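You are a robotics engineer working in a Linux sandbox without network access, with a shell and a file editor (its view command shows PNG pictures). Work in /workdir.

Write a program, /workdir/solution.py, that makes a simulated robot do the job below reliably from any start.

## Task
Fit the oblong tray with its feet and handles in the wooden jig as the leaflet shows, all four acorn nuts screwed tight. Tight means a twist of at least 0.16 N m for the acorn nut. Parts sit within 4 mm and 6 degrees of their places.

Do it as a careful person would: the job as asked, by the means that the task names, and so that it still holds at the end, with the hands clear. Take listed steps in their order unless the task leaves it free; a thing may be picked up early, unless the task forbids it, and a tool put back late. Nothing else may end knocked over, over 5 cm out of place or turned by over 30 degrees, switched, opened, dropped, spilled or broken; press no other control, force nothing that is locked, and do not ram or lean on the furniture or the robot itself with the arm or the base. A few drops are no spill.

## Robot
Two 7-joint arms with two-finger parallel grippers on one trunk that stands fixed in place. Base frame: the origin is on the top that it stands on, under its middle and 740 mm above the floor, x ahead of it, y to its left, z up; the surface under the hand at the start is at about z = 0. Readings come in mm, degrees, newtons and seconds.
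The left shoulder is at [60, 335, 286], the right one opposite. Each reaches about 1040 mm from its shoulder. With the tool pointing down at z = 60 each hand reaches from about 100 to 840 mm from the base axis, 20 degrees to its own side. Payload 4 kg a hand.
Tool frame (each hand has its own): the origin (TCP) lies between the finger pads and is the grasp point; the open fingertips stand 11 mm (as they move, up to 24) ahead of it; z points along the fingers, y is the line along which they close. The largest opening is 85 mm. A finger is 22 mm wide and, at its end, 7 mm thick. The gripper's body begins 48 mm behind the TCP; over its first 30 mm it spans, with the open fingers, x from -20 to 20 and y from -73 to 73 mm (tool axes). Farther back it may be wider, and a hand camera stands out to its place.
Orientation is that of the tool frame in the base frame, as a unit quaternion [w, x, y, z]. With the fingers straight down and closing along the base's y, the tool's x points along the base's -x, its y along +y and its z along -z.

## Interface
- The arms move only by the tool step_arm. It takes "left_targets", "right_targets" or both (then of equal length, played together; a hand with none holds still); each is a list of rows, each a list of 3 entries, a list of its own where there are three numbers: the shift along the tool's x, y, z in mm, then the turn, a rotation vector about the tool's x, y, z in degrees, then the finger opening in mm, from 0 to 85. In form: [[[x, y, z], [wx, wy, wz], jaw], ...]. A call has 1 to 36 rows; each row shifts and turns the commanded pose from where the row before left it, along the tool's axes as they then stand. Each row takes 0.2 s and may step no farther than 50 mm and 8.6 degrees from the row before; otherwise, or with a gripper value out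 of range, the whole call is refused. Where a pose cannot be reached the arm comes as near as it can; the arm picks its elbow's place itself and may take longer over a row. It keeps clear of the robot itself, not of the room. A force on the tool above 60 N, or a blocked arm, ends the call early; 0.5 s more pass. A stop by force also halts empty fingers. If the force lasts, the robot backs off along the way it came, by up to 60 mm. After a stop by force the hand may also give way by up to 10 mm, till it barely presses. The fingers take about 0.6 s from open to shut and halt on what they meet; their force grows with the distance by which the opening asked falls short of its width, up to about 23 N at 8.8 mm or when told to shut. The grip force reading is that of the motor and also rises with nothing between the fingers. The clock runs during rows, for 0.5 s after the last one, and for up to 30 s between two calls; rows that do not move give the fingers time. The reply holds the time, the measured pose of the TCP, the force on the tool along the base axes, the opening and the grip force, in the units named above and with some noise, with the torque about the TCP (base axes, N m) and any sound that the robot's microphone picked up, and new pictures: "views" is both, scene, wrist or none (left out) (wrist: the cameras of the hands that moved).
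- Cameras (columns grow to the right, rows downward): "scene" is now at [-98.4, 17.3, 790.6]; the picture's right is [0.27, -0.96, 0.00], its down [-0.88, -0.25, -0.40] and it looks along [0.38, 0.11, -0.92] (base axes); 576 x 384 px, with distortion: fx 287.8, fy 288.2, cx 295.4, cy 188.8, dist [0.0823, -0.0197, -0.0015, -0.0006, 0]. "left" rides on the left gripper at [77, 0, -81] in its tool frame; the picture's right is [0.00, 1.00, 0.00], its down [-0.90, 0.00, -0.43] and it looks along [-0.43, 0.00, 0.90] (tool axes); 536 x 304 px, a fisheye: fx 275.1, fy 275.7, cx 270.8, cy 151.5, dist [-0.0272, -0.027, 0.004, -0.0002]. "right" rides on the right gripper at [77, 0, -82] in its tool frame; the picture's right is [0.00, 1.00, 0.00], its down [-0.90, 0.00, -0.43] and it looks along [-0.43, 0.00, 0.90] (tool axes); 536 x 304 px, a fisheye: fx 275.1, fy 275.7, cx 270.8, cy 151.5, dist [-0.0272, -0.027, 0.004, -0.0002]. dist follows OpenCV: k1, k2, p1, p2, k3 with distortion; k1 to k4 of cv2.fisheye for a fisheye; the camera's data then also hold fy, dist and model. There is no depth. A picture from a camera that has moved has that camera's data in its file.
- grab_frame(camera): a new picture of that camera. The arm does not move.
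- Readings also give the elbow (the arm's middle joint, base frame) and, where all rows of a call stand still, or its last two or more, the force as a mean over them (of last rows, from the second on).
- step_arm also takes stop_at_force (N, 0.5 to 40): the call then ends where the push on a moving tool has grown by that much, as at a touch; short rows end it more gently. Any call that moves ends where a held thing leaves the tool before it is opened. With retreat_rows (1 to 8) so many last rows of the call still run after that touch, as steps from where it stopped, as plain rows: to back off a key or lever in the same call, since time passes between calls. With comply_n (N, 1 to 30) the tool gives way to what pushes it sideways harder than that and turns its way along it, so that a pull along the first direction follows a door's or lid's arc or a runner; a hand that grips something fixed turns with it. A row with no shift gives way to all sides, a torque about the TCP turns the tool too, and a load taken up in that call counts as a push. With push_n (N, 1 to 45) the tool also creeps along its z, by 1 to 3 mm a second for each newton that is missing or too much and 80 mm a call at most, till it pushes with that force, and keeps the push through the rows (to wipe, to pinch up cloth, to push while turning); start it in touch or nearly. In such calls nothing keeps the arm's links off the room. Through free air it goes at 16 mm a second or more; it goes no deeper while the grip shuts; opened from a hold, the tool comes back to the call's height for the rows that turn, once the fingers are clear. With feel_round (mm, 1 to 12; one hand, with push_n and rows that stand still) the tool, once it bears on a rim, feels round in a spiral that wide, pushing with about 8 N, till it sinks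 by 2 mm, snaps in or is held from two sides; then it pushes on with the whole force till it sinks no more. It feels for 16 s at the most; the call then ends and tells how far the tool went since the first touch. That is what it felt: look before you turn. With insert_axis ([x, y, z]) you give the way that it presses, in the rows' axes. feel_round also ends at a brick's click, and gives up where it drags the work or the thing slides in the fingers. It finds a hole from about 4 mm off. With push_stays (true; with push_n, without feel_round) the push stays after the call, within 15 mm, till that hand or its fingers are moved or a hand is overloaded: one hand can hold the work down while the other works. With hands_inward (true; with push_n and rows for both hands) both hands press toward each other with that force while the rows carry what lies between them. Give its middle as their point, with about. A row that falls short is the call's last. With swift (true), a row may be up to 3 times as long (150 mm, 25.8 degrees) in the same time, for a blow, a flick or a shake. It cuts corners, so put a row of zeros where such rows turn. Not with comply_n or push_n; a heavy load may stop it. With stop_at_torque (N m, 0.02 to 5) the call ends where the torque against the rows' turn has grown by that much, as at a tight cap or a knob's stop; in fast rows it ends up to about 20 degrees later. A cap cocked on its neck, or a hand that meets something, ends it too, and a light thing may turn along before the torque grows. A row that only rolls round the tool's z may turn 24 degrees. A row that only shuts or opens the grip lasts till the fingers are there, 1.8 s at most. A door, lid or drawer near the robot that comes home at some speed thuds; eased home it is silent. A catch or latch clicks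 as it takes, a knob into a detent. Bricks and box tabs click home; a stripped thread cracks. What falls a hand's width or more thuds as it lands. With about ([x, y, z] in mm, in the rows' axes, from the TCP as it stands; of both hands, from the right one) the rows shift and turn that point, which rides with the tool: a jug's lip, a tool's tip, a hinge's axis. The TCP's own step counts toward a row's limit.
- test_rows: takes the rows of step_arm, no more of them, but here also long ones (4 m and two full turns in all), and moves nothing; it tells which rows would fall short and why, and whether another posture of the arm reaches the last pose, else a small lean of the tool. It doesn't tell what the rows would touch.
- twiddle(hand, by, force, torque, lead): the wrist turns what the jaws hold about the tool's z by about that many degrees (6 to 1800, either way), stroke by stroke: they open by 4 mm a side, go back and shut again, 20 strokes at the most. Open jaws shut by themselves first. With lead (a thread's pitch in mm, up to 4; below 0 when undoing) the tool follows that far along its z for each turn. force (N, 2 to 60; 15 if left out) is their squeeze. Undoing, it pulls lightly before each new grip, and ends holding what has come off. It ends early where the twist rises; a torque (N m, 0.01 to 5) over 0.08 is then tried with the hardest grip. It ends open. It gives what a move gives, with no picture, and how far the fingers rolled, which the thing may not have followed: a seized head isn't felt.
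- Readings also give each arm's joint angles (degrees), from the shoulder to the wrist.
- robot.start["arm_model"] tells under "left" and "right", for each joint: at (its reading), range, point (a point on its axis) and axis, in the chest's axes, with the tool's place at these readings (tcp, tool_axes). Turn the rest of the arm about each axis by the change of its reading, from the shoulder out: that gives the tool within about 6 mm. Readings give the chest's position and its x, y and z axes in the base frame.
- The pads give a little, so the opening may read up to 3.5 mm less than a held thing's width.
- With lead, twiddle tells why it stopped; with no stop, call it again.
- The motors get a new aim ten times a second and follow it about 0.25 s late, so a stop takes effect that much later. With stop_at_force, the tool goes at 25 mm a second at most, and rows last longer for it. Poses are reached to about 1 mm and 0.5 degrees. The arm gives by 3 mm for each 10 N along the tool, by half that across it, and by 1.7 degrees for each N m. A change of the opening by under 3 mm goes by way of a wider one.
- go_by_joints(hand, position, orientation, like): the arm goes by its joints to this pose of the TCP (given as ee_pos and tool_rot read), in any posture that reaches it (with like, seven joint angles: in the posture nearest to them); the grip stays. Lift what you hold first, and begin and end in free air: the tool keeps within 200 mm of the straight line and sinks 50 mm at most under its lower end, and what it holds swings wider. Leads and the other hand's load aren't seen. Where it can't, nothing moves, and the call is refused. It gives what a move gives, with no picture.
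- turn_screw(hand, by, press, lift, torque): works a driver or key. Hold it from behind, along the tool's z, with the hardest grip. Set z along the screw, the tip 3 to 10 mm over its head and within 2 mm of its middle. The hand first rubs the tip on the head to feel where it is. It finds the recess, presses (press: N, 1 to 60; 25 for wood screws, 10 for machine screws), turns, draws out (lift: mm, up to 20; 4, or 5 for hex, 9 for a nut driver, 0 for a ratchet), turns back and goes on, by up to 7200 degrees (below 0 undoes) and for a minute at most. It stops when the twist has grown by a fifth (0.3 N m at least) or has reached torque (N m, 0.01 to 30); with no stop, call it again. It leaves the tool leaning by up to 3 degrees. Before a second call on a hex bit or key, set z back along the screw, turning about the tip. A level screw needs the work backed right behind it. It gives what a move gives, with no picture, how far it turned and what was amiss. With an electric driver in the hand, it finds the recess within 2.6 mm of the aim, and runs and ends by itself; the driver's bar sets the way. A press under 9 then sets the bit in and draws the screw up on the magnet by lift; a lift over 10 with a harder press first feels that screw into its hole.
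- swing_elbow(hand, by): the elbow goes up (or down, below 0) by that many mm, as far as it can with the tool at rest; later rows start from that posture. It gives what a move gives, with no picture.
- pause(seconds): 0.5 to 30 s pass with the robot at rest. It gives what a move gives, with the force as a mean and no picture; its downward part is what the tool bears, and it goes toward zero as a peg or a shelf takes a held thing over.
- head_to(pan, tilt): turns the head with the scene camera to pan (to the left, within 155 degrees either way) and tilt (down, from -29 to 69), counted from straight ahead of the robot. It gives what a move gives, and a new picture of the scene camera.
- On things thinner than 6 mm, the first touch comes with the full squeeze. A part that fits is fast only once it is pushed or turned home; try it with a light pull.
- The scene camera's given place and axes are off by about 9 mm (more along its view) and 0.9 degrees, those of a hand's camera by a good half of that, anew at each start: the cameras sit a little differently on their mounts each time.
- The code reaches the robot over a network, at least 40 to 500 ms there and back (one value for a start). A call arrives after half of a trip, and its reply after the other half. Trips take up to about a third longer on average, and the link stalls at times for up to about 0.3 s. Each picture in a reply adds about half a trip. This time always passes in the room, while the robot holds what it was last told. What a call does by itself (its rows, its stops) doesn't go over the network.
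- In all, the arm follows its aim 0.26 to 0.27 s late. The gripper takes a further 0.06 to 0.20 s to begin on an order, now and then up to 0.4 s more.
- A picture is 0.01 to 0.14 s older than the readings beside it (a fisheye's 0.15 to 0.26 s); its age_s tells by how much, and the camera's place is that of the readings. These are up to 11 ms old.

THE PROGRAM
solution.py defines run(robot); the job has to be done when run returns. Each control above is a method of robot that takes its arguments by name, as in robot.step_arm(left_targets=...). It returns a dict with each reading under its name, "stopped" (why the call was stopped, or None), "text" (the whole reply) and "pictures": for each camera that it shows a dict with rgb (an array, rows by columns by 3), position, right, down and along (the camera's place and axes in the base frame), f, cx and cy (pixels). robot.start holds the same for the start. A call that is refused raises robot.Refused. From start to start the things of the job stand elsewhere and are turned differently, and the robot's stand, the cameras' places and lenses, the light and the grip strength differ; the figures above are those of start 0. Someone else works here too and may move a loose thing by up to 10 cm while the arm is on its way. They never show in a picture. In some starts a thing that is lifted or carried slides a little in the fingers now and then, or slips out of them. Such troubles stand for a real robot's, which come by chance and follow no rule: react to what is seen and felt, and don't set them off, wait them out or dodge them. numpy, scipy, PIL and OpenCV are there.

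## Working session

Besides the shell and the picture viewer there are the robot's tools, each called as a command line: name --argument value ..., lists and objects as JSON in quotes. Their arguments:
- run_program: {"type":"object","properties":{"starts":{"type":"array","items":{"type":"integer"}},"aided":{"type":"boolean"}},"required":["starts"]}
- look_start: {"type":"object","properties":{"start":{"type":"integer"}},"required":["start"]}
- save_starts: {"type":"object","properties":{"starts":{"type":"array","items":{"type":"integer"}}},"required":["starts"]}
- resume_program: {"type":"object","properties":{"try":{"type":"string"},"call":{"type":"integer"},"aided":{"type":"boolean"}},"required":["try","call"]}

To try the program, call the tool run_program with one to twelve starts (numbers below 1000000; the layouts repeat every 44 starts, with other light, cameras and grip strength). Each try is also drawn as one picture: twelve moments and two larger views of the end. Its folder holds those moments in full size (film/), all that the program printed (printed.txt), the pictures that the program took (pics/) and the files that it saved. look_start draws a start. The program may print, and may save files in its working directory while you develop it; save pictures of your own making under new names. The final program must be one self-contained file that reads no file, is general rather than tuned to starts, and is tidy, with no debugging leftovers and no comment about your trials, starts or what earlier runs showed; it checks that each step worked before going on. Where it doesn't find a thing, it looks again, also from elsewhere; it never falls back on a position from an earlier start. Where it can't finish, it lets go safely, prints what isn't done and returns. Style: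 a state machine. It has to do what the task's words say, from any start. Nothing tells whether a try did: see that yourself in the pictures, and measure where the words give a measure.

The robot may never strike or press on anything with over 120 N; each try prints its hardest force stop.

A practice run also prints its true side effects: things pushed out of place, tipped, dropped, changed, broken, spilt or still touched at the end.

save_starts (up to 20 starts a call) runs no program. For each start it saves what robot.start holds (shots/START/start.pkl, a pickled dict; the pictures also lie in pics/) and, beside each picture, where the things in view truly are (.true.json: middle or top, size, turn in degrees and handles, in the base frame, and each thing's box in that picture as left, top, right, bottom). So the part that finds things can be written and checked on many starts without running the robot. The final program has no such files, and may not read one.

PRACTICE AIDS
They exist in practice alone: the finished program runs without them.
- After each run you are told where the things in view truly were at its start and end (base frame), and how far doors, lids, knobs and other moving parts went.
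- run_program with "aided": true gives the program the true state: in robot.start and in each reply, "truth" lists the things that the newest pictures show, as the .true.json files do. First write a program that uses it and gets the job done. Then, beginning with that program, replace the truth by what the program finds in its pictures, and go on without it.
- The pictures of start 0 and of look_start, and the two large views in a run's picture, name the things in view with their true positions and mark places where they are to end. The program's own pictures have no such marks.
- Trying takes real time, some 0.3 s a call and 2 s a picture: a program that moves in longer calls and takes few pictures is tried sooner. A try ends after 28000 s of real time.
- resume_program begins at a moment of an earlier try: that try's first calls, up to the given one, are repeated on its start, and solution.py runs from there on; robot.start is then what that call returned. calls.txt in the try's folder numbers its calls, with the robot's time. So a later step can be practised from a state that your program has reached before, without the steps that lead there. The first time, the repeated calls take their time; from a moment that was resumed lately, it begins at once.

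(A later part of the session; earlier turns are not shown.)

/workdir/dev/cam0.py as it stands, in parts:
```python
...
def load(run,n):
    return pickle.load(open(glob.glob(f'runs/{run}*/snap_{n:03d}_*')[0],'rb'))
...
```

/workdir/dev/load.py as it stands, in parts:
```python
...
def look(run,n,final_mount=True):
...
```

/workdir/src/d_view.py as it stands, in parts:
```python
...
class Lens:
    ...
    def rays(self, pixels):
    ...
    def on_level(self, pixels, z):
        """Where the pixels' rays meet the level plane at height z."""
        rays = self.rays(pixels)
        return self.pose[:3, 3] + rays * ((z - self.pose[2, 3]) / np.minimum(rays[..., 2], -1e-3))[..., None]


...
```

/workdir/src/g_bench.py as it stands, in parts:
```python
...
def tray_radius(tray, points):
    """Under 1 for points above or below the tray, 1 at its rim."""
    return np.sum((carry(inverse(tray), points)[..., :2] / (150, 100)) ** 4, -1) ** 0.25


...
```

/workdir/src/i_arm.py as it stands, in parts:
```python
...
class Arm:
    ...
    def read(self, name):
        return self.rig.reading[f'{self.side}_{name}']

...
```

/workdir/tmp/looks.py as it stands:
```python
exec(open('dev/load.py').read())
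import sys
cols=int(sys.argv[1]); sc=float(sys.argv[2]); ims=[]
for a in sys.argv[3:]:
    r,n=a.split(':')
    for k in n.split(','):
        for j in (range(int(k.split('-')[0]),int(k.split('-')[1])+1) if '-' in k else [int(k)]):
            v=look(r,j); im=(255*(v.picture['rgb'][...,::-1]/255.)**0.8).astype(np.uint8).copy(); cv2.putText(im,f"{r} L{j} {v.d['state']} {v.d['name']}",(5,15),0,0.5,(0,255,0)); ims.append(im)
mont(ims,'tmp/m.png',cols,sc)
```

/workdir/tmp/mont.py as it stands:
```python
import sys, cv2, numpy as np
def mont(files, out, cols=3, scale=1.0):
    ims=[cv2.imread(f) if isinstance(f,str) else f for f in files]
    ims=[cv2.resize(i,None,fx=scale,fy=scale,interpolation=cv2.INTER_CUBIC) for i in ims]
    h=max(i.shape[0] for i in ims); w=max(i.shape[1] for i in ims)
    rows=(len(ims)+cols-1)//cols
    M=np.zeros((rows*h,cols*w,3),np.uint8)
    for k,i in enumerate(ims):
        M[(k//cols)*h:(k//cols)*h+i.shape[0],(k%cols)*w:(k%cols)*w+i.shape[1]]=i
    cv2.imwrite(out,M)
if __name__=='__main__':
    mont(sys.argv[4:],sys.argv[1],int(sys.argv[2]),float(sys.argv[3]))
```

```bash
cd /workdir; for s in 1 2 3 4 5; do echo == $s; grep -E "has_slid|lowered|slid in|plan .*NONE|line_up_tray L.* holes" runs/026_start$s/log.txt | cut -c7-170 | uniq | head -64; done
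```

```text
== 1
fit has_slid L19 foot (703.5 69.3 35.1 y178.9 t1.2) m0.82 s0.54 d[ 0.4 -1.2  0.5 -1.3  0.4 -0.6] err[0.6 -0.2 -0.4 y-0.1 T1 z35]
lowered: off goal [-0.   0.9  5.6  0.1  0.1  0.1] F[-0.5, 0.5, 0.1] w23.1 touch
lowered: off goal [-0.7  0.7 -0.1  0.4  0.1  0.1] F[0.8, 2.6, 0.3] w23.1 touch
fit has_slid L23 foot (699.6 -32.8 31.7 y-0.1 t0.7) m0.88 s0.48 d[ 0.4  0.5  0.6  0.9  0.5 -0.1] err[0.7 -1.1 0.2 y-0.1 T0 z31]
lowered: off goal [ 1.9  1.7  7.  -0.2  0.3  0. ] F[0.4, -0.6, 0.2] w22.6 touch
lowered: off goal [-0.1 -0.5 -0.   0.5 -0.3 -0.1] F[-0.3, 0.1, 0.2] w22.6 touch
fit has_slid L27 foot (498.4 69.8 35.1 y89.2 t1.3) m0.85 s0.50 d[ 0.3  0.5  0.4  0.6  1.  -0.6] err[0.9 -0.5 0.6 y-0.8 T0 z35]
lowered: off goal [ 0.9  0.2  6.4  0.1 -0.4  0.3] F[-0.2, -0.5, 0.8] w22.9 touch
lowered: off goal [-0.1 -0.1  0.1 -0.1  0.  -0.3] F[1.1, -1.4, 1.1] w22.9 touch
fit has_slid L32 foot (498.4 -30.2 32.8 y1.3 t2.0) m0.77 s0.57 d[ 0.5  0.4  0.7 -0.3  2.   1. ] err[1.2 -1.0 0.3 y1.3 T2 z32]
lowered: off goal [-0.5 -0.6  6.2 -0.1  0.1 -0.3] F[0.0, 0.1, -1.8] w22.7 touch
lowered: off goal [-0.2 -1.2  0.1  0.1 -0.2  0.4] F[-1.1, -0.6, -1.1] w22.7 touch
fit has_slid L37 nut (397.4 119.3 25.9 y-0.0 t0.4) m1.00 s0.59 d[ 0.  -0.   0.5 -0.2 -0.  -0.1] err[0.4 0.4 0.4 y-0.0 T0 z26]
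lowered: off goal [ 2.7  0.3 -0.1 -0.2  0.   0.1] F[0.3, 0.1, 1.1] w23.9 touch
fit has_slid L40 nut (306.0 89.0 25.6 y0.2 t0.2) m1.00 s0.60 d[ 0.  -0.3  0.3 -0.3 -0.2  0.1] err[-0.0 -1.0 0.1 y0.0 T0 z25]
lowered: off goal [-2.2 -1.3 -0.3  0.1  0.1  0.1] F[-0.7, 1.1, 0.5] w23.7 touch
fit line_up_tray L43 holes (604.4 16.8 84.3 y0.5 t4.0) m0.93 s1.00 d[-0.3  0.4  2.8  0.1 -0.5 -0.4] err[1.4 -0.3 -0.1 y-0.5 T4 z77]
fit line_up_tray L44 holes (599.6 18.9 74.4 y-0.2 t0.7) m0.93 s1.00 d[ 0.6  0.8  2.2  0.5 -0.  -0.3] err[0.4 -1.1 -0.9 y-0.2 T1 z73]
lowered: off goal [-1.5 -0.4 -0.4 -0.2  0.1 -0.1] F[0.0, 0.4, -2.8] w2.3 touch
fit has_slid L49 handle (704.5 18.0 74.3 y0.9 t2.1) m0.51 s0.59 d[-0.1  0.3 -0.4  2.  -0.3  1.2] err[0.3 0.1 -2.4 y0.9 T3 z75]
lowered: off goal [-0.7 -0.  10.6 -0.1  0.3  0.1] F[0.4, 1.3, -1.1] w12.3 touch
lowered: off goal [-0.   0.  -0.2 -0.1 -0.2 -0.1] F[0.0, 1.5, 0.7] w12.3 touch
fit has_slid L55 handle (499.9 18.7 72.4 y-0.2 t0.8) m0.63 s0.53 d[ 0.2  0.7 -0.3 -0.6 -0.3 -0.5] err[-0.3 -0.0 -1.3 y-0.2 T1 z73]
lowered: off goal [-0.3  1.6 11.  -0.1 -0.1 -0.1] F[0.1, -0.8, -0.1] w12.4 touch
lowered: off goal [ 0.7 -0.2  0.   0.1 -0.  -0.1] F[0.1, 1.0, 0.5] w12.4 touch
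fit has_slid L60 nut (696.3 75.3 77.1 y120.0 t5.9) m0.35 s0.56 d[-3.1  4.9  3.6  5.3  3.   0. ] err[-1.0 4.0 3.6 y-0.0 T0 z74]
lowered: off goal [ 0.2  0.3 -0.2 -0.  -0.1  0. ] F[0.2, 0.2, -1.0] w23.7 touch
fit has_slid L64 nut (701.9 -30.4 76.2 y-59.7 t1.3) m0.62 s0.59 d[ 0.4  1.6 -0.8  1.4  0.2  0.2] err[-0.0 1.2 -1.3 y0.0 T0 z77]
lowered: off goal [-0.6 -0.1  0.1 -0.2 -0.  -0.4] F[-0.6, -0.7, -0.8] w23.7 touch
fit has_slid L68 nut (494.1 78.3 71.8 y-60.2 t14.7) m0.78 s0.57 d[-3.3  6.2 -1.3 12.9  7.2 -0.2] err[-2.2 3.1 -2.2 y0.0 T0 z73]
t has slid in the fingers
fit has_slid L69 nut (406.2 -107.0 28.6 y-45.0 t9.5) m0.94 s0.54 d[ 5.  -4.8  4.2 -6.9 -6.8  0. ] err[0.5 -1.3 0.9 y0.0 T15 z23]
lowered: off goal [ 0.1 -2.   1.8 -0.1 -0.1  0.2] F[0.7, 0.1, 0.2] w23.1 touch
fit has_slid L73 nut (494.1 76.5 72.7 y-60.1 t15.2) m0.73 s0.62 d[-4.4  7.2 -2.2 13.3  7.6 -0.1] err[-3.0 4.2 -3.4 y-0.0 T0 z75]
t has slid in the fingers
fit has_slid L74 nut (404.9 -105.3 30.7 y-45.2 t10.9) m1.00 s0.57 d[ 5.5 -5.7  4.7 -7.8 -7.7 -0.1] err[-0.0 -1.4 1.0 y-0.0 T15 z27]
lowered: off goal [-0.  -2.7  0.6  0.1  0.2 -0.1] F[-0.5, 1.4, 0.7] w23.8 touch
fit has_slid L78 nut (496.2 81.2 71.4 y-28.9 t18.0) m0.67 s0.64 d[-5.1  9.1 -2.7 15.6  8.7 -0.1] err[-3.6 5.3 -3.8 y0.0 T0 z74]
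t has slid in the fingers
fit has_slid L79 nut (401.1 -116.6 32.0 y-44.3 t13.4) m0.94 s0.59 d[  2.8  -9.1   6.7 -12.9  -3.5  -0. ] err[0.3 -1.3 1.1 y0.0 T18 z28]
lowered: off goal [-0.9  1.4  1.2  0.2  0.  -0. ] F[0.7, 0.6, 0.4] w23.9 touch
fit has_slid L83 nut (494.1 83.1 71.2 y-60.4 t16.4) m0.80 s0.64 d[-4.5  7.7 -2.6 14.4  8.4 -0.2] err[-2.8 4.6 -2.9 y-0.0 T0 z74]
t has slid in the fingers
fit has_slid L84 nut (399.6 -117.1 31.1 y-89.7 t11.9) m1.00 s0.58 d[  0.3  -8.5   5.8 -11.9  -0.3   0.3] err[-0.3 -0.1 0.3 y-0.0 T17 z27]
lowered: off goal [-0.2  0.9  1.2 -0.1 -0.2  0.2] F[-0.4, 1.1, 1.0] w23.5 touch
fit has_slid L87 nut (494.5 77.3 71.8 y30.1 t9.9) m0.70 s0.64 d[-3.1  3.9 -3.4  8.5  5.4  0.2] err[-1.2 1.2 -3.9 y0.0 T0 z75]
lowered: off goal [-0.2 -0.7 -0.2 -0.1 -0.1 -0. ] F[0.5, 0.0, -3.1] w23.6 touch
== 2
fit has_slid L19 foot (326.2 151.4 34.8 y89.6 t1.6) m0.94 s0.49 d[-0.1  0.8  1.   1.   0.9 -0.4] err[-0.3 -0.1 0.3 y0.6 T0 z34]
lowered: off goal [ 0.2  1.3  6.8 -0.  -0.1 -0.1] F[0.5, -0.7, -0.3] w23.0 touch
lowered: off goal [ 0.2 -0.8 -0.2 -0.2  0.2 -0.1] F[-0.8, -2.0, -0.2] w23.0 touch
fit has_slid L23 foot (432.3 152.0 33.7 y1.6 t1.8) m0.91 s0.52 d[ 1.3 -0.7  1.7 -0.7  1.7  1.3] err[-0.0 0.2 1.2 y-1.4 T2 z32]
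lowered: off goal [-0.7  0.1  5.8 -0.1 -0.  -0.2] F[-0.2, 1.2, 0.1] w22.7 touch
lowered: off goal [-0.6  0.1  5.8 -0.2 -0.   0.1] F[-0.8, 0.0, 0.6] w22.7 touch
lowered: off goal [-1.   0.6 -0.1  0.1  0.3 -0. ] F[-2.5, 0.3, 1.6] w22.5 touch
fit has_slid L27 foot (327.3 -48.7 31.6 y-0.9 t0.6) m0.88 s0.53 d[-0.6  0.5 -0.9  0.7  0.4 -0.7] err[-0.6 1.1 -0.9 y-0.9 T0 z32]
lowered: off goal [-0.8 -0.8  6.7  0.3  0.4  0.3] F[-0.4, 0.7, 0.0] w22.7 touch
lowered: off goal [ 0.1 -0.4 -0.1 -0.  -0.2 -0.7] F[0.4, 1.3, 1.2] w22.7 touch
fit has_slid L34 foot (431.4 -52.0 36.4 y89.9 t1.7) m0.86 s0.57 d[ 0.5  0.2  0.6 -1.3  1.4  0.1] err[-0.1 0.5 0.9 y-0.1 T1 z36]
lowered: off goal [-0.1 -0.4  6.  -0.2 -0.1 -0.2] F[-0.1, -0.3, -0.3] w22.8 touch
lowered: off goal [-0.5 -0.4  0.1  0.1  0.1  0. ] F[-0.1, -2.0, -0.2] w22.8 touch
fit has_slid L40 handle (560.5 -263.2 23.0 y179.6 t0.5) m0.94 s0.66 d[ 0.3  0.  -0.9  0.2  0.1 -0.2] err[-0.4 -0.4 -1.7 y-0.4 T1 z24]
lowered: off goal [-0.2 -1.2 -0.2 -0.1 -0.4  0.2] F[0.0, -0.2, 0.1] w12.5 touch
fit line_up_tray L43 holes (379.1 44.7 81.5 y89.8 t3.7) m0.91 s1.00 d[-0.1 -0.5  1.4  0.2 -0.2  0. ] err[-1.1 0.6 0.1 y-0.2 T4 z73]
fit line_up_tray L44 holes (379.1 50.8 75.9 y89.7 t0.8) m0.55 s1.00 d[-0.2 -0.1  1.3 -0.  -0.2 -0.1] err[-0.8 0.7 -0.5 y-0.3 T1 z73]
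lowered: off goal [-0.6 -1.2 -0.1  0.  -0.   0.1] F[0.0, -0.4, -2.3] w2.2 touch
fit has_slid L49 handle (376.8 153.6 74.6 y90.6 t2.4) m0.53 s0.64 d[-3.7  0.1 -2.  -0.2  2.3  0.7] err[-3.2 -0.4 -3.1 y0.6 T1 z76]
lowered: off goal [ 0.  -0.7  0.1  0.3 -0.  -0.1] F[-0.3, -1.2, -0.8] w12.2 touch
fit has_slid L55 handle (377.6 -51.5 72.5 y89.7 t0.3) m0.90 s0.62 d[-0.7  0.  -1.8 -0.3  0.2 -0.3] err[-0.3 0.6 -3.2 y-0.3 T1 z75]
lowered: off goal [ 0.3 -0.8 -0.4  0.1 -0.1 -0. ] F[-0.3, -0.6, -0.2] w12.3 touch
fit has_slid L60 nut (331.7 152.3 73.5 y119.8 t5.3) m0.38 s0.57 d[ 5.6  1.3  0.8  1.1 -5.1 -0. ] err[3.4 0.1 1.0 y-0.0 T0 z73]
lowered: off goal [ 0.9  1.2  2.2 -0.  -0.2 -0. ] F[-0.2, 0.5, -0.4] w24.1 touch
lowered: off goal [-0.2 -0.9 -0.2  0.1  0.4 -0. ] F[-0.5, -2.6, 0.5] w24.1 touch
fit has_slid L64 nut (427.7 150.1 71.6 y-0.1 t5.8) m0.25 s0.60 d[-3.3 -2.3 -3.7 -2.7  5.1 -0. ] err[-4.0 -2.2 -4.0 y-0.0 T0 z75]
lowered: off goal [-0.5 -0.4  0.   0.1  0.   0.1] F[-0.4, 0.0, -0.2] w23.7 touch
== 3
fit has_slid L19 foot (275.0 151.8 35.9 y90.4 t1.6) m0.75 s0.50 d[-0.6  1.3  0.8  1.3  1.   0.4] err[-0.5 -0.6 0.4 y2.4 T0 z35]
lowered: off goal [ 0.7 -0.5  6.4 -0.2 -0.3  0.2] F[0.6, -0.2, 0.5] w23.0 touch
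lowered: off goal [ 0.7 -0.4  6.3  0.1  0.3 -0.1] F[1.0, 0.1, 0.2] w23.0 touch
lowered: off goal [ 0.  -0.1  0.2 -0.1 -0.2 -0. ] F[2.7, -0.6, -0.4] w23.0 touch
plan foot (62.9 -136.7 11.4 y-1.0 t90.0) q0.58 -> foot 2: NONE
fit has_slid L23 foot (381.3 152.1 33.7 y89.8 t2.3) m0.82 s0.52 d[-0.2  0.3  0.7  0.5  2.3 -0.1] err[-0.7 -1.1 0.2 y-0.2 T0 z33]
lowered: off goal [-0.2  0.3 -0.  -0.1 -0.1 -0.1] F[1.0, 0.5, -0.2] w22.9 touch
plan foot (62.9 -136.7 11.4 y-1.0 t90.0) q0.58 -> foot 3: NONE
fit has_slid L27 foot (275.2 -54.9 33.5 y-89.9 t0.6) m0.87 s0.51 d[-1.  -0.8  0.4 -0.4 -0.4  0. ] err[-1.0 0.2 0.0 y0.1 T0 z33]
lowered: off goal [ 0.9  1.1  1.1 -0.2 -0.   0.1] F[1.2, -0.5, -1.9] w22.8 touch
plan foot (62.9 -136.7 11.4 y-1.0 t90.0) q0.58 -> foot 4: NONE
fit has_slid L32 foot (378.5 -51.9 34.0 y88.8 t0.9) m0.93 s0.48 d[-1.3 -0.2  0.7  0.7 -0.5 -1. ] err[-1.8 -1.1 0.5 y-1.2 T0 z33]
lowered: off goal [ 1.  -0.3  6.1 -0.2  0.2  0.4] F[-0.5, 0.7, 0.1] w22.7 touch
lowered: off goal [ 0.7  0.   0.2  0.2 -0.1 -0.3] F[1.7, -0.3, 0.7] w22.7 touch
fit has_slid L38 nut (493.2 -7.9 23.7 y-0.2 t0.3) m1.00 s0.58 d[ 0.1 -0.2 -0.4 -0.1 -0.3  0. ] err[-1.8 0.1 -0.8 y-0.0 T0 z24]
lowered: off goal [ 2.2 -0.6  0.2  0.2  0.1 -0.2] F[0.3, -0.5, 1.1] w23.7 touch
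fit has_slid L41 nut (495.5 -104.4 25.9 y-0.2 t2.8) m0.91 s0.59 d[ 0.3 -0.1  0.5 -2.6  1.5  0. ] err[-1.1 -0.8 0.4 y0.0 T0 z26]
lowered: off goal [ 0.5  0.1 -0.3  0.2  0.1 -0.2] F[-0.5, 0.0, 0.4] w23.6 touch
fit line_up_tray L45 holes (325.7 47.6 78.3 y89.8 t4.4) m0.60 s1.00 d[-0.1 -0.7 -0.1 -0.1 -0.1 -0.1] err[-0.4 -0.4 -2.1 y-0.2 T4 z73]
fit line_up_tray L46 holes (328.7 50.2 77.6 y89.9 t0.5) m0.57 s1.00 d[-0.2 -0.8  0.8 -0.   0.  -0.1] err[-1.2 -0.8 -0.8 y-0.1 T0 z78]
fit line_up_tray L47 holes (329.8 49.8 65.8 y90.2 t0.8) m0.53 s1.00 d[-0.7 -0.8  0.3  0.   0.   0. ] err[-1.2 -1.4 -2.6 y0.2 T0 z67]
fit line_up_tray L48 holes (330.0 49.5 62.4 y90.1 t0.3) m0.49 s1.00 d[-0.6 -0.7  0.3  0.  -0.  -0. ] err[-1.1 -0.6 -2.9 y0.1 T1 z62]
lowered: off goal [-1.   0.2 -1.7  0.3  0.1  0.1] F[0.1, 0.2, -2.6] w2.2 touch
fit has_slid L53 handle (327.8 151.9 74.5 y90.5 t3.2) m0.20 s0.61 d[-2.2  0.1 -1.2  0.2  3.   0.7] err[-1.9 -0.3 -2.3 y0.5 T1 z76]
lowered: off goal [-1.1 -0.8 -0.  -0.1  0.   0.2] F[0.6, 0.4, -0.4] w12.4 touch
fit has_slid L59 handle (322.9 -52.3 68.0 y-91.2 t0.1) m0.32 s0.67 d[-4.9 -0.3 -6.4 -0.2  0.1 -1.3] err[-5.0 -0.3 -7.7 y-1.2 T1 z74]
lowered: off goal [-0.7  0.5  0.3  0.2  0.  -0.2] F[0.2, 1.6, 0.4] w12.3 touch
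fit has_slid L66 nut (277.1 153.5 73.3 y59.8 t2.7) m0.41 s0.57 d[-0.2  0.6 -1.   0.6 -2.3 -0. ] err[0.5 -0.7 -1.2 y0.0 T0 z74]
lowered: off goal [ 1.  -0.6 -0.  -0.1  0.2 -0.1] F[1.4, 0.3, 0.0] w23.4 touch
fit has_slid L70 nut (378.9 151.1 70.3 y0.3 t7.7) m0.45 s0.71 d[-4.3 -0.9 -3.4 -3.6  6.6  0.5] err[-5.4 -1.0 -3.3 y0.0 T0 z74]
lowered: off goal [-0.7 -0.5 -0.1 -0.1  0.1  0. ] F[0.5, 1.3, -2.2] w23.8 touch
fit has_slid L76 nut (268.8 -59.1 72.1 y61.2 t17.4) m0.58 s0.65 d[-9.  -4.3 -2.7 -8.8 15.2  0.1] err[-6.4 -3.9 -3.0 y-0.0 T0 z75]
t has slid in the fingers
fit has_slid L77 nut (471.0 -133.7 31.6 y45.4 t11.9) m0.94 s0.58 d[  8.5   1.8   6.5   3.1 -11.8  -0.1] err[-0.9 -0.4 0.8 y-0.0 T17 z26]
lowered: off goal [-0.5  0.9  1.8  0.2 -0.   0. ] F[0.7, -0.8, -0.5] w24.1 touch
fit has_slid L81 nut (267.9 -56.5 71.4 y29.5 t17.2) m0.51 s0.65 d[-8.3 -4.3 -2.5 -8.4 15.4 -0.4] err[-6.3 -3.4 -2.7 y0.0 T0 z74]
t has slid in the fingers
fit has_slid L82 nut (502.5 0.6 32.1 y45.3 t11.9) m0.94 s0.57 d[ 6.1  6.2  6.6  8.7 -8.7  0.2] err[-0.6 -0.5 0.3 y0.0 T17 z27]
lowered: off goal [ 0.4 -2.8  2.   0.1 -0.3  0.2] F[0.5, -0.6, 0.4] w23.4 touch
fit has_slid L86 nut (267.7 -56.8 71.8 y61.3 t19.1) m0.64 s0.66 d[-9.9 -5.7 -3.4 -9.  16.4 -0.1] err[-8.2 -4.4 -3.5 y-0.0 T0 z75]
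t has slid in the fingers
fit has_slid L87 nut (473.2 -135.5 32.2 y45.9 t14.4) m0.92 s0.56 d[  9.8   2.3   7.8   3.4 -13.7  -0.2] err[-1.3 -0.4 0.2 y-0.0 T19 z27]
lowered: off goal [ 0.5  1.1  1.5 -0.3 -0.1  0.1] F[0.5, -1.1, -0.2] w23.5 touch
fit has_slid L91 nut (269.9 -56.5 72.3 y30.1 t15.6) m0.62 s0.63 d[-6.7 -3.9 -2.2 -7.9 13.6  0.2] err[-5.8 -3.4 -2.7 y0.0 T0 z74]
t has slid in the fingers
fit has_slid L92 nut (499.9 -1.7 29.7 y45.4 t11.1) m1.00 s0.57 d[ 5.   5.5  5.6  8.  -7.7  0.2] err[-1.0 -0.8 1.0 y0.0 T16 z25]
lowered: off goal [ 0.4 -0.5  1.8  0.1 -0.1 -0.1] F[0.3, 0.0, 1.1] w23.8 touch
plan nut (199.1 -256.3 11.5 y36.1 t88.5) q0.74 -> nut 3: NONE
fit has_slid L97 nut (269.5 -57.2 69.6 y-0.9 t14.7) m0.69 s0.63 d[-7.7 -5.  -2.8 -7.7 12.7 -0.2] err[-6.3 -4.2 -3.4 y-0.0 T0 z72]
t has slid in the fingers
fit has_slid L98 nut (469.0 -131.3 33.2 y-0.7 t11.2) m0.98 s0.58 d[ 6.9  4.4  6.   5.6 -9.3 -0. ] err[-1.4 -0.7 0.4 y-0.0 T15 z29]
lowered: off goal [ 0.4 -1.3  1.4 -0.   0.2  0.1] F[0.3, 0.2, 0.7] w23.5 touch
fit has_slid L101 nut (268.2 -58.5 70.7 y-1.4 t17.2) m0.65 s0.64 d[-8.5 -5.  -2.2 -9.  15.  -0.1] err[-6.1 -4.3 -3.5 y-0.0 T0 z73]
t has slid in the fingers
fit has_slid L102 nut (472.4 -131.5 31.6 y-1.0 t12.2) m1.00 s0.58 d[  7.7   4.3   6.5   6.3 -10.7  -0.2] err[-0.2 -1.0 0.8 y-0.0 T17 z26]
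lowered: off goal [-0.5  1.1  2.1 -0.1 -0.2  0.1] F[0.4, -0.3, -0.3] w23.6 touch
fit has_slid L105 nut (270.1 -57.7 74.7 y-1.2 t16.7) m0.67 s0.62 d[-7.  -4.2 -1.6 -8.5 14.   0.1] err[-5.3 -3.6 -2.4 y-0.0 T0 z76]
t has slid in the fingers
fit has_slid L106 nut (470.7 -131.0 30.6 y-0.4 t11.2) m1.00 s0.57 d[ 6.6  3.9  5.7  5.8 -9.5  0.1] err[-0.7 -0.5 0.8 y-0.0 T16 z25]
lowered: off goal [ 0.4 -0.2  2.  -0.1  0.   0.2] F[0.0, -0.2, 0.9] w23.6 touch
fit has_slid L109 nut (268.2 -58.0 73.2 y-1.1 t16.3) m0.67 s0.63 d[-8.  -4.4 -2.3 -8.1 14.   0.3] err[-6.3 -4.0 -2.9 y-0.0 T0 z76]
t has slid in the fingers
fit has_slid L110 nut (472.6 -129.5 30.0 y-0.5 t11.8) m1.00 s0.55 d[  7.2   4.1   6.2   6.  -10.3  -0.1] err[-1.0 -1.0 1.2 y-0.0 T16 z25]
lowered: off goal [ 0.4 -0.9  1.7  0.2  0.3 -0.2] F[-0.3, -0.2, -0.1] w23.7 touch
== 4
fit has_slid L19 foot (651.3 21.0 35.2 y89.1 t0.9) m0.91 s0.51 d[-0.2  0.2 -0.6  0.7  0.4 -0.5] err[0.4 -0.4 -0.3 y-1.9 T0 z36]
lowered: off goal [0.1 0.3 3.5 0.1 0.2 0. ] F[-1.2, 0.8, -1.3] w22.7 touch
lowered: off goal [ 0.4  0.3  0.1 -0.3  0.1  0.1] F[-3.5, -0.4, 1.5] w22.7 touch
fit has_slid L23 foot (649.4 -85.7 34.7 y0.7 t0.4) m0.93 s0.55 d[-0.5 -0.2 -0.8 -0.2  0.5  1. ] err[0.5 -0.6 -0.8 y1.7 T0 z35]
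lowered: off goal [0.9 0.6 6.5 0.  0.3 0.3] F[-0.6, -0.9, 0.0] w23.0 touch
lowered: off goal [-0.  -0.1  0.1  0.1 -0.3 -0.4] F[0.6, 0.7, 0.7] w23.0 touch
fit has_slid L28 foot (447.6 21.8 33.8 y0.8 t2.0) m0.90 s0.53 d[ 0.   0.4  0.5 -0.8  1.8  0.7] err[1.4 0.0 0.3 y1.8 T0 z33]
lowered: off goal [ 0.2  1.   6.9 -0.3  0.  -0.4] F[-0.5, 0.5, -0.6] w22.9 touch
lowered: off goal [-0.  -0.8  0.  -0.1 -0.2 -0. ] F[0.2, -0.9, 0.1] w22.9 touch
fit has_slid L32 foot (448.7 -83.6 34.7 y0.7 t1.6) m0.61 s0.57 d[ 0.1 -0.   0.5  0.1  1.7  0.6] err[0.4 -0.6 0.2 y1.7 T1 z34]
lowered: off goal [-0.4 -0.   6.  -0.  -0.2  0.1] F[0.2, -0.5, 0.0] w23.1 touch
lowered: off goal [-0.2 -0.2  5.9 -0.2  0.4 -0.6] F[-0.2, -2.0, -0.1] w23.1 touch
lowered: off goal [-0.3 -0.3 -0.1  0.1 -0.2  0.2] F[0.5, -1.5, 0.2] w23.1 touch
plan nut (491.1 61.1 0.0 y6.1 t0.0) q0.99 -> None: NONE
fit has_slid L38 handle (206.2 151.1 24.9 y89.9 t0.9) m1.00 s0.64 d[-0.3 -0.2 -2.2  0.1 -0.9 -0. ] err[-2.2 -0.9 -2.8 y-0.1 T0 z27]
lowered: off goal [ 0.9  0.6 -0.   0.1  0.1 -0.1] F[0.6, 0.5, 0.3] w12.6 touch
plan nut (491.1 61.1 0.0 y6.1 t0.0) q0.99 -> None: NONE
fit line_up_tray L42 holes (548.6 -32.2 81.8 y-0.5 t4.4) m0.89 s1.00 d[-0.5  0.3  2.5  0.1 -0.7 -0.5] err[0.7 -0.4 -0.6 y-0.5 T4 z74]
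fit line_up_tray L43 holes (550.0 -30.2 75.2 y0.4 t1.0) m1.00 s1.00 d[-0.8  1.   1.1  0.2 -0.2  0.1] err[0.8 -1.3 -0.2 y0.4 T1 z72]
fit line_up_tray L44 holes (549.3 -30.6 66.0 y0.1 t0.9) m0.95 s1.00 d[ 1.2  0.7  1.9  0.6  0.2 -0.2] err[0.2 -0.5 -0.3 y0.1 T0 z65]
fit line_up_tray L45 holes (550.3 -30.4 62.9 y0.1 t0.1) m0.98 s1.00 d[ 1.1  0.7  2.1  0.5  0.  -0.2] err[0.3 -0.4 -0.5 y0.1 T1 z61]
lowered: off goal [ 0.5 -0.1 -0.6 -0.2 -0.1  0.1] F[0.1, -0.4, -3.5] w2.4 touch
fit has_slid L50 handle (650.3 -31.8 73.0 y179.4 t1.5) m0.88 s0.57 d[ 0.2 -1.1 -2.  -1.4 -0.3 -0.2] err[0.2 -1.2 -2.8 y-0.6 T0 z75]
lowered: off goal [ 0.9 -0.1 -0.3  0.1 -0.   0.2] F[0.2, -0.3, 0.1] w12.0 touch
fit has_slid L54 handle (448.6 -32.5 73.4 y179.9 t1.1) m0.93 s0.61 d[ 0.  -2.3 -2.3 -1.1  0.3  0. ] err[0.8 -3.0 -3.3 y-0.1 T0 z76]
lowered: off goal [-0.5 -0.9 -0.2 -0.1 -0.  -0.1] F[0.4, 0.1, 0.7] w12.4 touch
fit has_slid L59 nut (654.8 21.1 74.8 y-59.8 t0.9) m0.49 s0.62 d[ 0.6 -0.7 -0.5 -1.1 -0.1  0. ] err[0.8 -1.7 -0.7 y-0.0 T0 z75]
lowered: off goal [-0.6 -0.2 -0.1 -0.   0.2 -0.2] F[-0.2, -2.0, 0.4] w24.1 touch
plan nut (495.0 51.6 11.5 y109.5 t88.5) q1.01 -> nut 2: NONE
fit has_slid L63 nut (651.7 -80.0 81.7 y29.5 t9.2) m0.40 s0.56 d[-0.8  2.2  6.5  8.1  4.4 -0.1] err[0.8 -1.0 6.0 y-0.0 T0 z75]
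lowered: off goal [ 0.3 -0.3 -0.2  0.   0.   0.2] F[0.3, -0.3, 1.1] w23.5 touch
plan nut (495.0 51.6 11.5 y109.5 t88.5) q1.01 -> nut 3: NONE
fit has_slid L67 nut (444.8 25.0 78.9 y0.5 t9.2) m0.48 s0.56 d[-3.6  5.7  5.1  8.   5.   0.1] err[-0.9 3.1 5.2 y0.0 T1 z74]
lowered: off goal [ 0.9  0.8  0.2  0.1 -0.2  0. ] F[-0.7, -1.4, 0.4] w23.7 touch
plan nut (495.0 51.6 11.5 y109.5 t88.5) q1.01 -> nut 4: NONE
plan nut (495.0 51.6 11.5 y109.5 t88.5) q1.01 -> None: NONE
plan nut (485.0 54.8 11.5 y47.3 t88.5) q0.60 -> nut 4: NONE
plan nut (485.0 54.8 11.5 y47.3 t88.5) q0.60 -> None: NONE
plan nut (485.0 54.8 11.5 y47.3 t88.5) q0.60 -> nut 4: NONE
plan nut (485.0 54.8 11.5 y47.3 t88.5) q0.60 -> None: NONE
plan nut (485.0 54.8 11.5 y47.3 t88.5) q0.60 -> nut 4: NONE
plan nut (485.0 54.8 11.5 y47.3 t88.5) q0.60 -> None: NONE
plan nut (485.0 54.8 11.5 y47.3 t88.5) q0.60 -> nut 4: NONE
plan nut (485.0 54.8 11.5 y47.3 t88.5) q0.60 -> None: NONE
== 5
plan foot (398.0 -89.5 0.0 y45.5 t0.0) q1.05 -> foot 1: NONE
fit has_slid L19 foot (445.6 -79.7 35.7 y0.1 t0.6) m0.73 s0.51 d[ 0.3 -0.   0.6  0.1  0.6  0.1] err[-0.2 -0.8 0.2 y0.1 T0 z35]
lowered: off goal [-0.7 -1.8  6.9 -0.2 -0.   0.1] F[-0.9, -0.5, -1.0] w22.8 touch
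lowered: off goal [ 0.6  0.4 -0.1 -0.  -0.  -0.3] F[0.7, -1.5, 1.0] w22.8 touch
plan foot (397.9 -89.4 0.0 y49.4 t0.0) q1.23 -> foot 2: NONE
fit has_slid L23 foot (446.9 23.5 35.5 y-0.4 t1.9) m0.93 s0.53 d[ 0.1  0.1  0.4  1.   1.4 -0.6] err[-0.6 -1.1 0.0 y-0.4 T0 z35]
lowered: off goal [ 0.2 -0.5  5.3 -0.2 -0.2  0.3] F[0.1, -0.8, -1.6] w22.8 touch
lowered: off goal [ 0.2 -0.3 -0.2  0.1  0.2 -0.1] F[0.3, 0.5, 0.5] w22.8 touch
plan foot (397.9 -89.4 0.0 y49.4 t0.0) q1.23 -> foot 3: NONE
fit has_slid L27 foot (653.1 -81.7 35.2 y0.1 t1.1) m0.93 s0.47 d[ 0.1  0.1  0.8 -0.8  0.9 -0.2] err[-0.6 0.6 0.7 y0.1 T0 z34]
lowered: off goal [-0.2  0.3  5.7 -0.4 -0.2 -0.2] F[1.9, -0.7, -0.4] w22.8 touch
lowered: off goal [ 0.2 -0.3  0.1  0.4 -0.1  0.3] F[1.5, 0.0, 0.9] w22.8 touch
plan foot (397.9 -89.4 0.0 y49.4 t0.0) q1.23 -> foot 4: NONE
plan foot (397.9 -89.4 0.0 y49.4 t0.0) q1.23 -> None: NONE
```

```bash
cd /workdir; for s in 0 1 2 3 4 5; do echo == $s; grep -v "swing" runs/026_start$s/log.txt | grep -B2 -A4 "\] approach" | awk '/\] approach/{a=1} {buf=buf"\n"$0} /^--/{if (buf !~ /\] grasp/) print buf; buf=""}' | cut -c1-260 | head -30; done; grep -h "loose" runs/026_start*/log.txt | grep "t[89]" 
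```

```text
== 0
== 1
== 2
== 3
== 4
== 5
      loose foot (539.4 -318.4 11.4 y134.7 t90.0) q0.49
      loose nut (424.1 -384.2 11.5 y123.2 t88.5) q0.47
      loose nut (205.9 -233.6 11.5 y29.0 t88.5) q0.70
      loose nut (211.4 -293.4 11.5 y39.7 t88.5) q0.66
      loose nut (120.6 -48.1 11.5 y24.8 t88.5) q0.73
      loose nut (199.1 -256.3 11.5 y36.1 t88.5) q0.74
      loose foot (62.9 -136.7 11.4 y-1.0 t90.0) q0.58
```

```bash
cd /workdir; python3 tmp/looks.py 3 1.0 026_start3:45-48,76,53,59 026_start1:43,68 026_start2:44,60 026_start4:42
```

```text
(no output)
```

View /workdir/tmp/m.png

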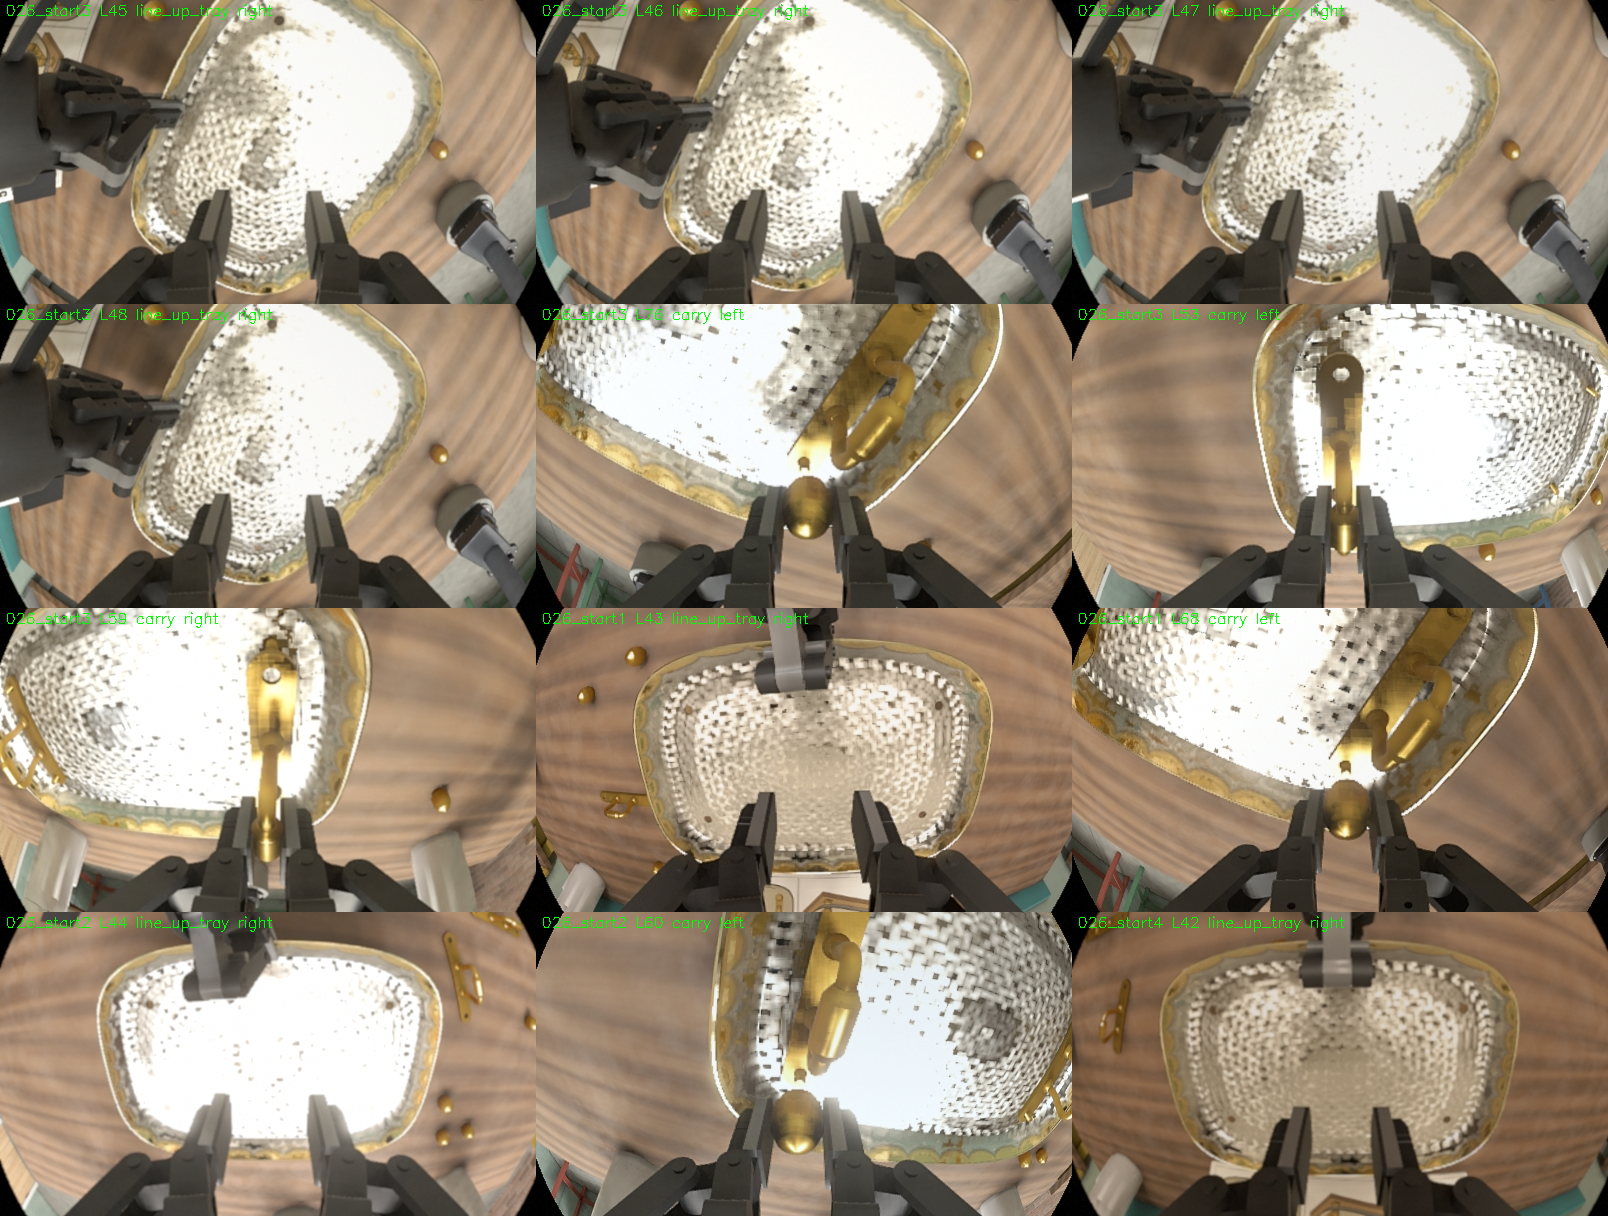

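```bash
cd /workdir; cat > tmp/g1.py <<'EOF'
exec(open('dev/load.py').read())
import glob
ims=[]
for s in range(5):
    run=f'026_start{s}'; n=len(glob.glob(f'runs/{run}/look_*')); acc=np.zeros((2,120,120))
    for k in range(30,min(n,90)):
        v=look(run,k)
        if not v.d['bench'] or v.d['name']=='scene' or not v.bench.slots[4].filled: continue
        px=np.stack(np.meshgrid(np.arange(0,536,3),np.arange(0,304,3)),-1); r=v.lens.rays(px); P=v.lens.on_level(px,46)
        m=(tray_radius(v.bench.jig,P)<0.75)&v.clear[::3,::3]&(r[...,2]<0)
        lum=v.picture['rgb'][::3,::3].min(-1)
        ij=np.clip((60-r[m][:,:2]*60).astype(int),0,119)
        np.add.at(acc[0],(ij[:,0],ij[:,1]),lum[m]); np.add.at(acc[1],(ij[:,0],ij[:,1]),1)
    im=np.dstack([acc[0]/np.maximum(acc[1],1)]*3).astype(np.uint8); im[acc[1]==0]=(80,0,0); im=cv2.resize(im,None,fx=3,fy=3,interpolation=0)
    for e in (40,52,64.5,77): cv2.circle(im,(180,180),int(180*np.cos(np.radians(e))),(0,0,255))
    ims.append(im)
mont(ims,'tmp/m.png',5,0.85)
EOF
python3 tmp/g1.py
```

```text
(no output)
```

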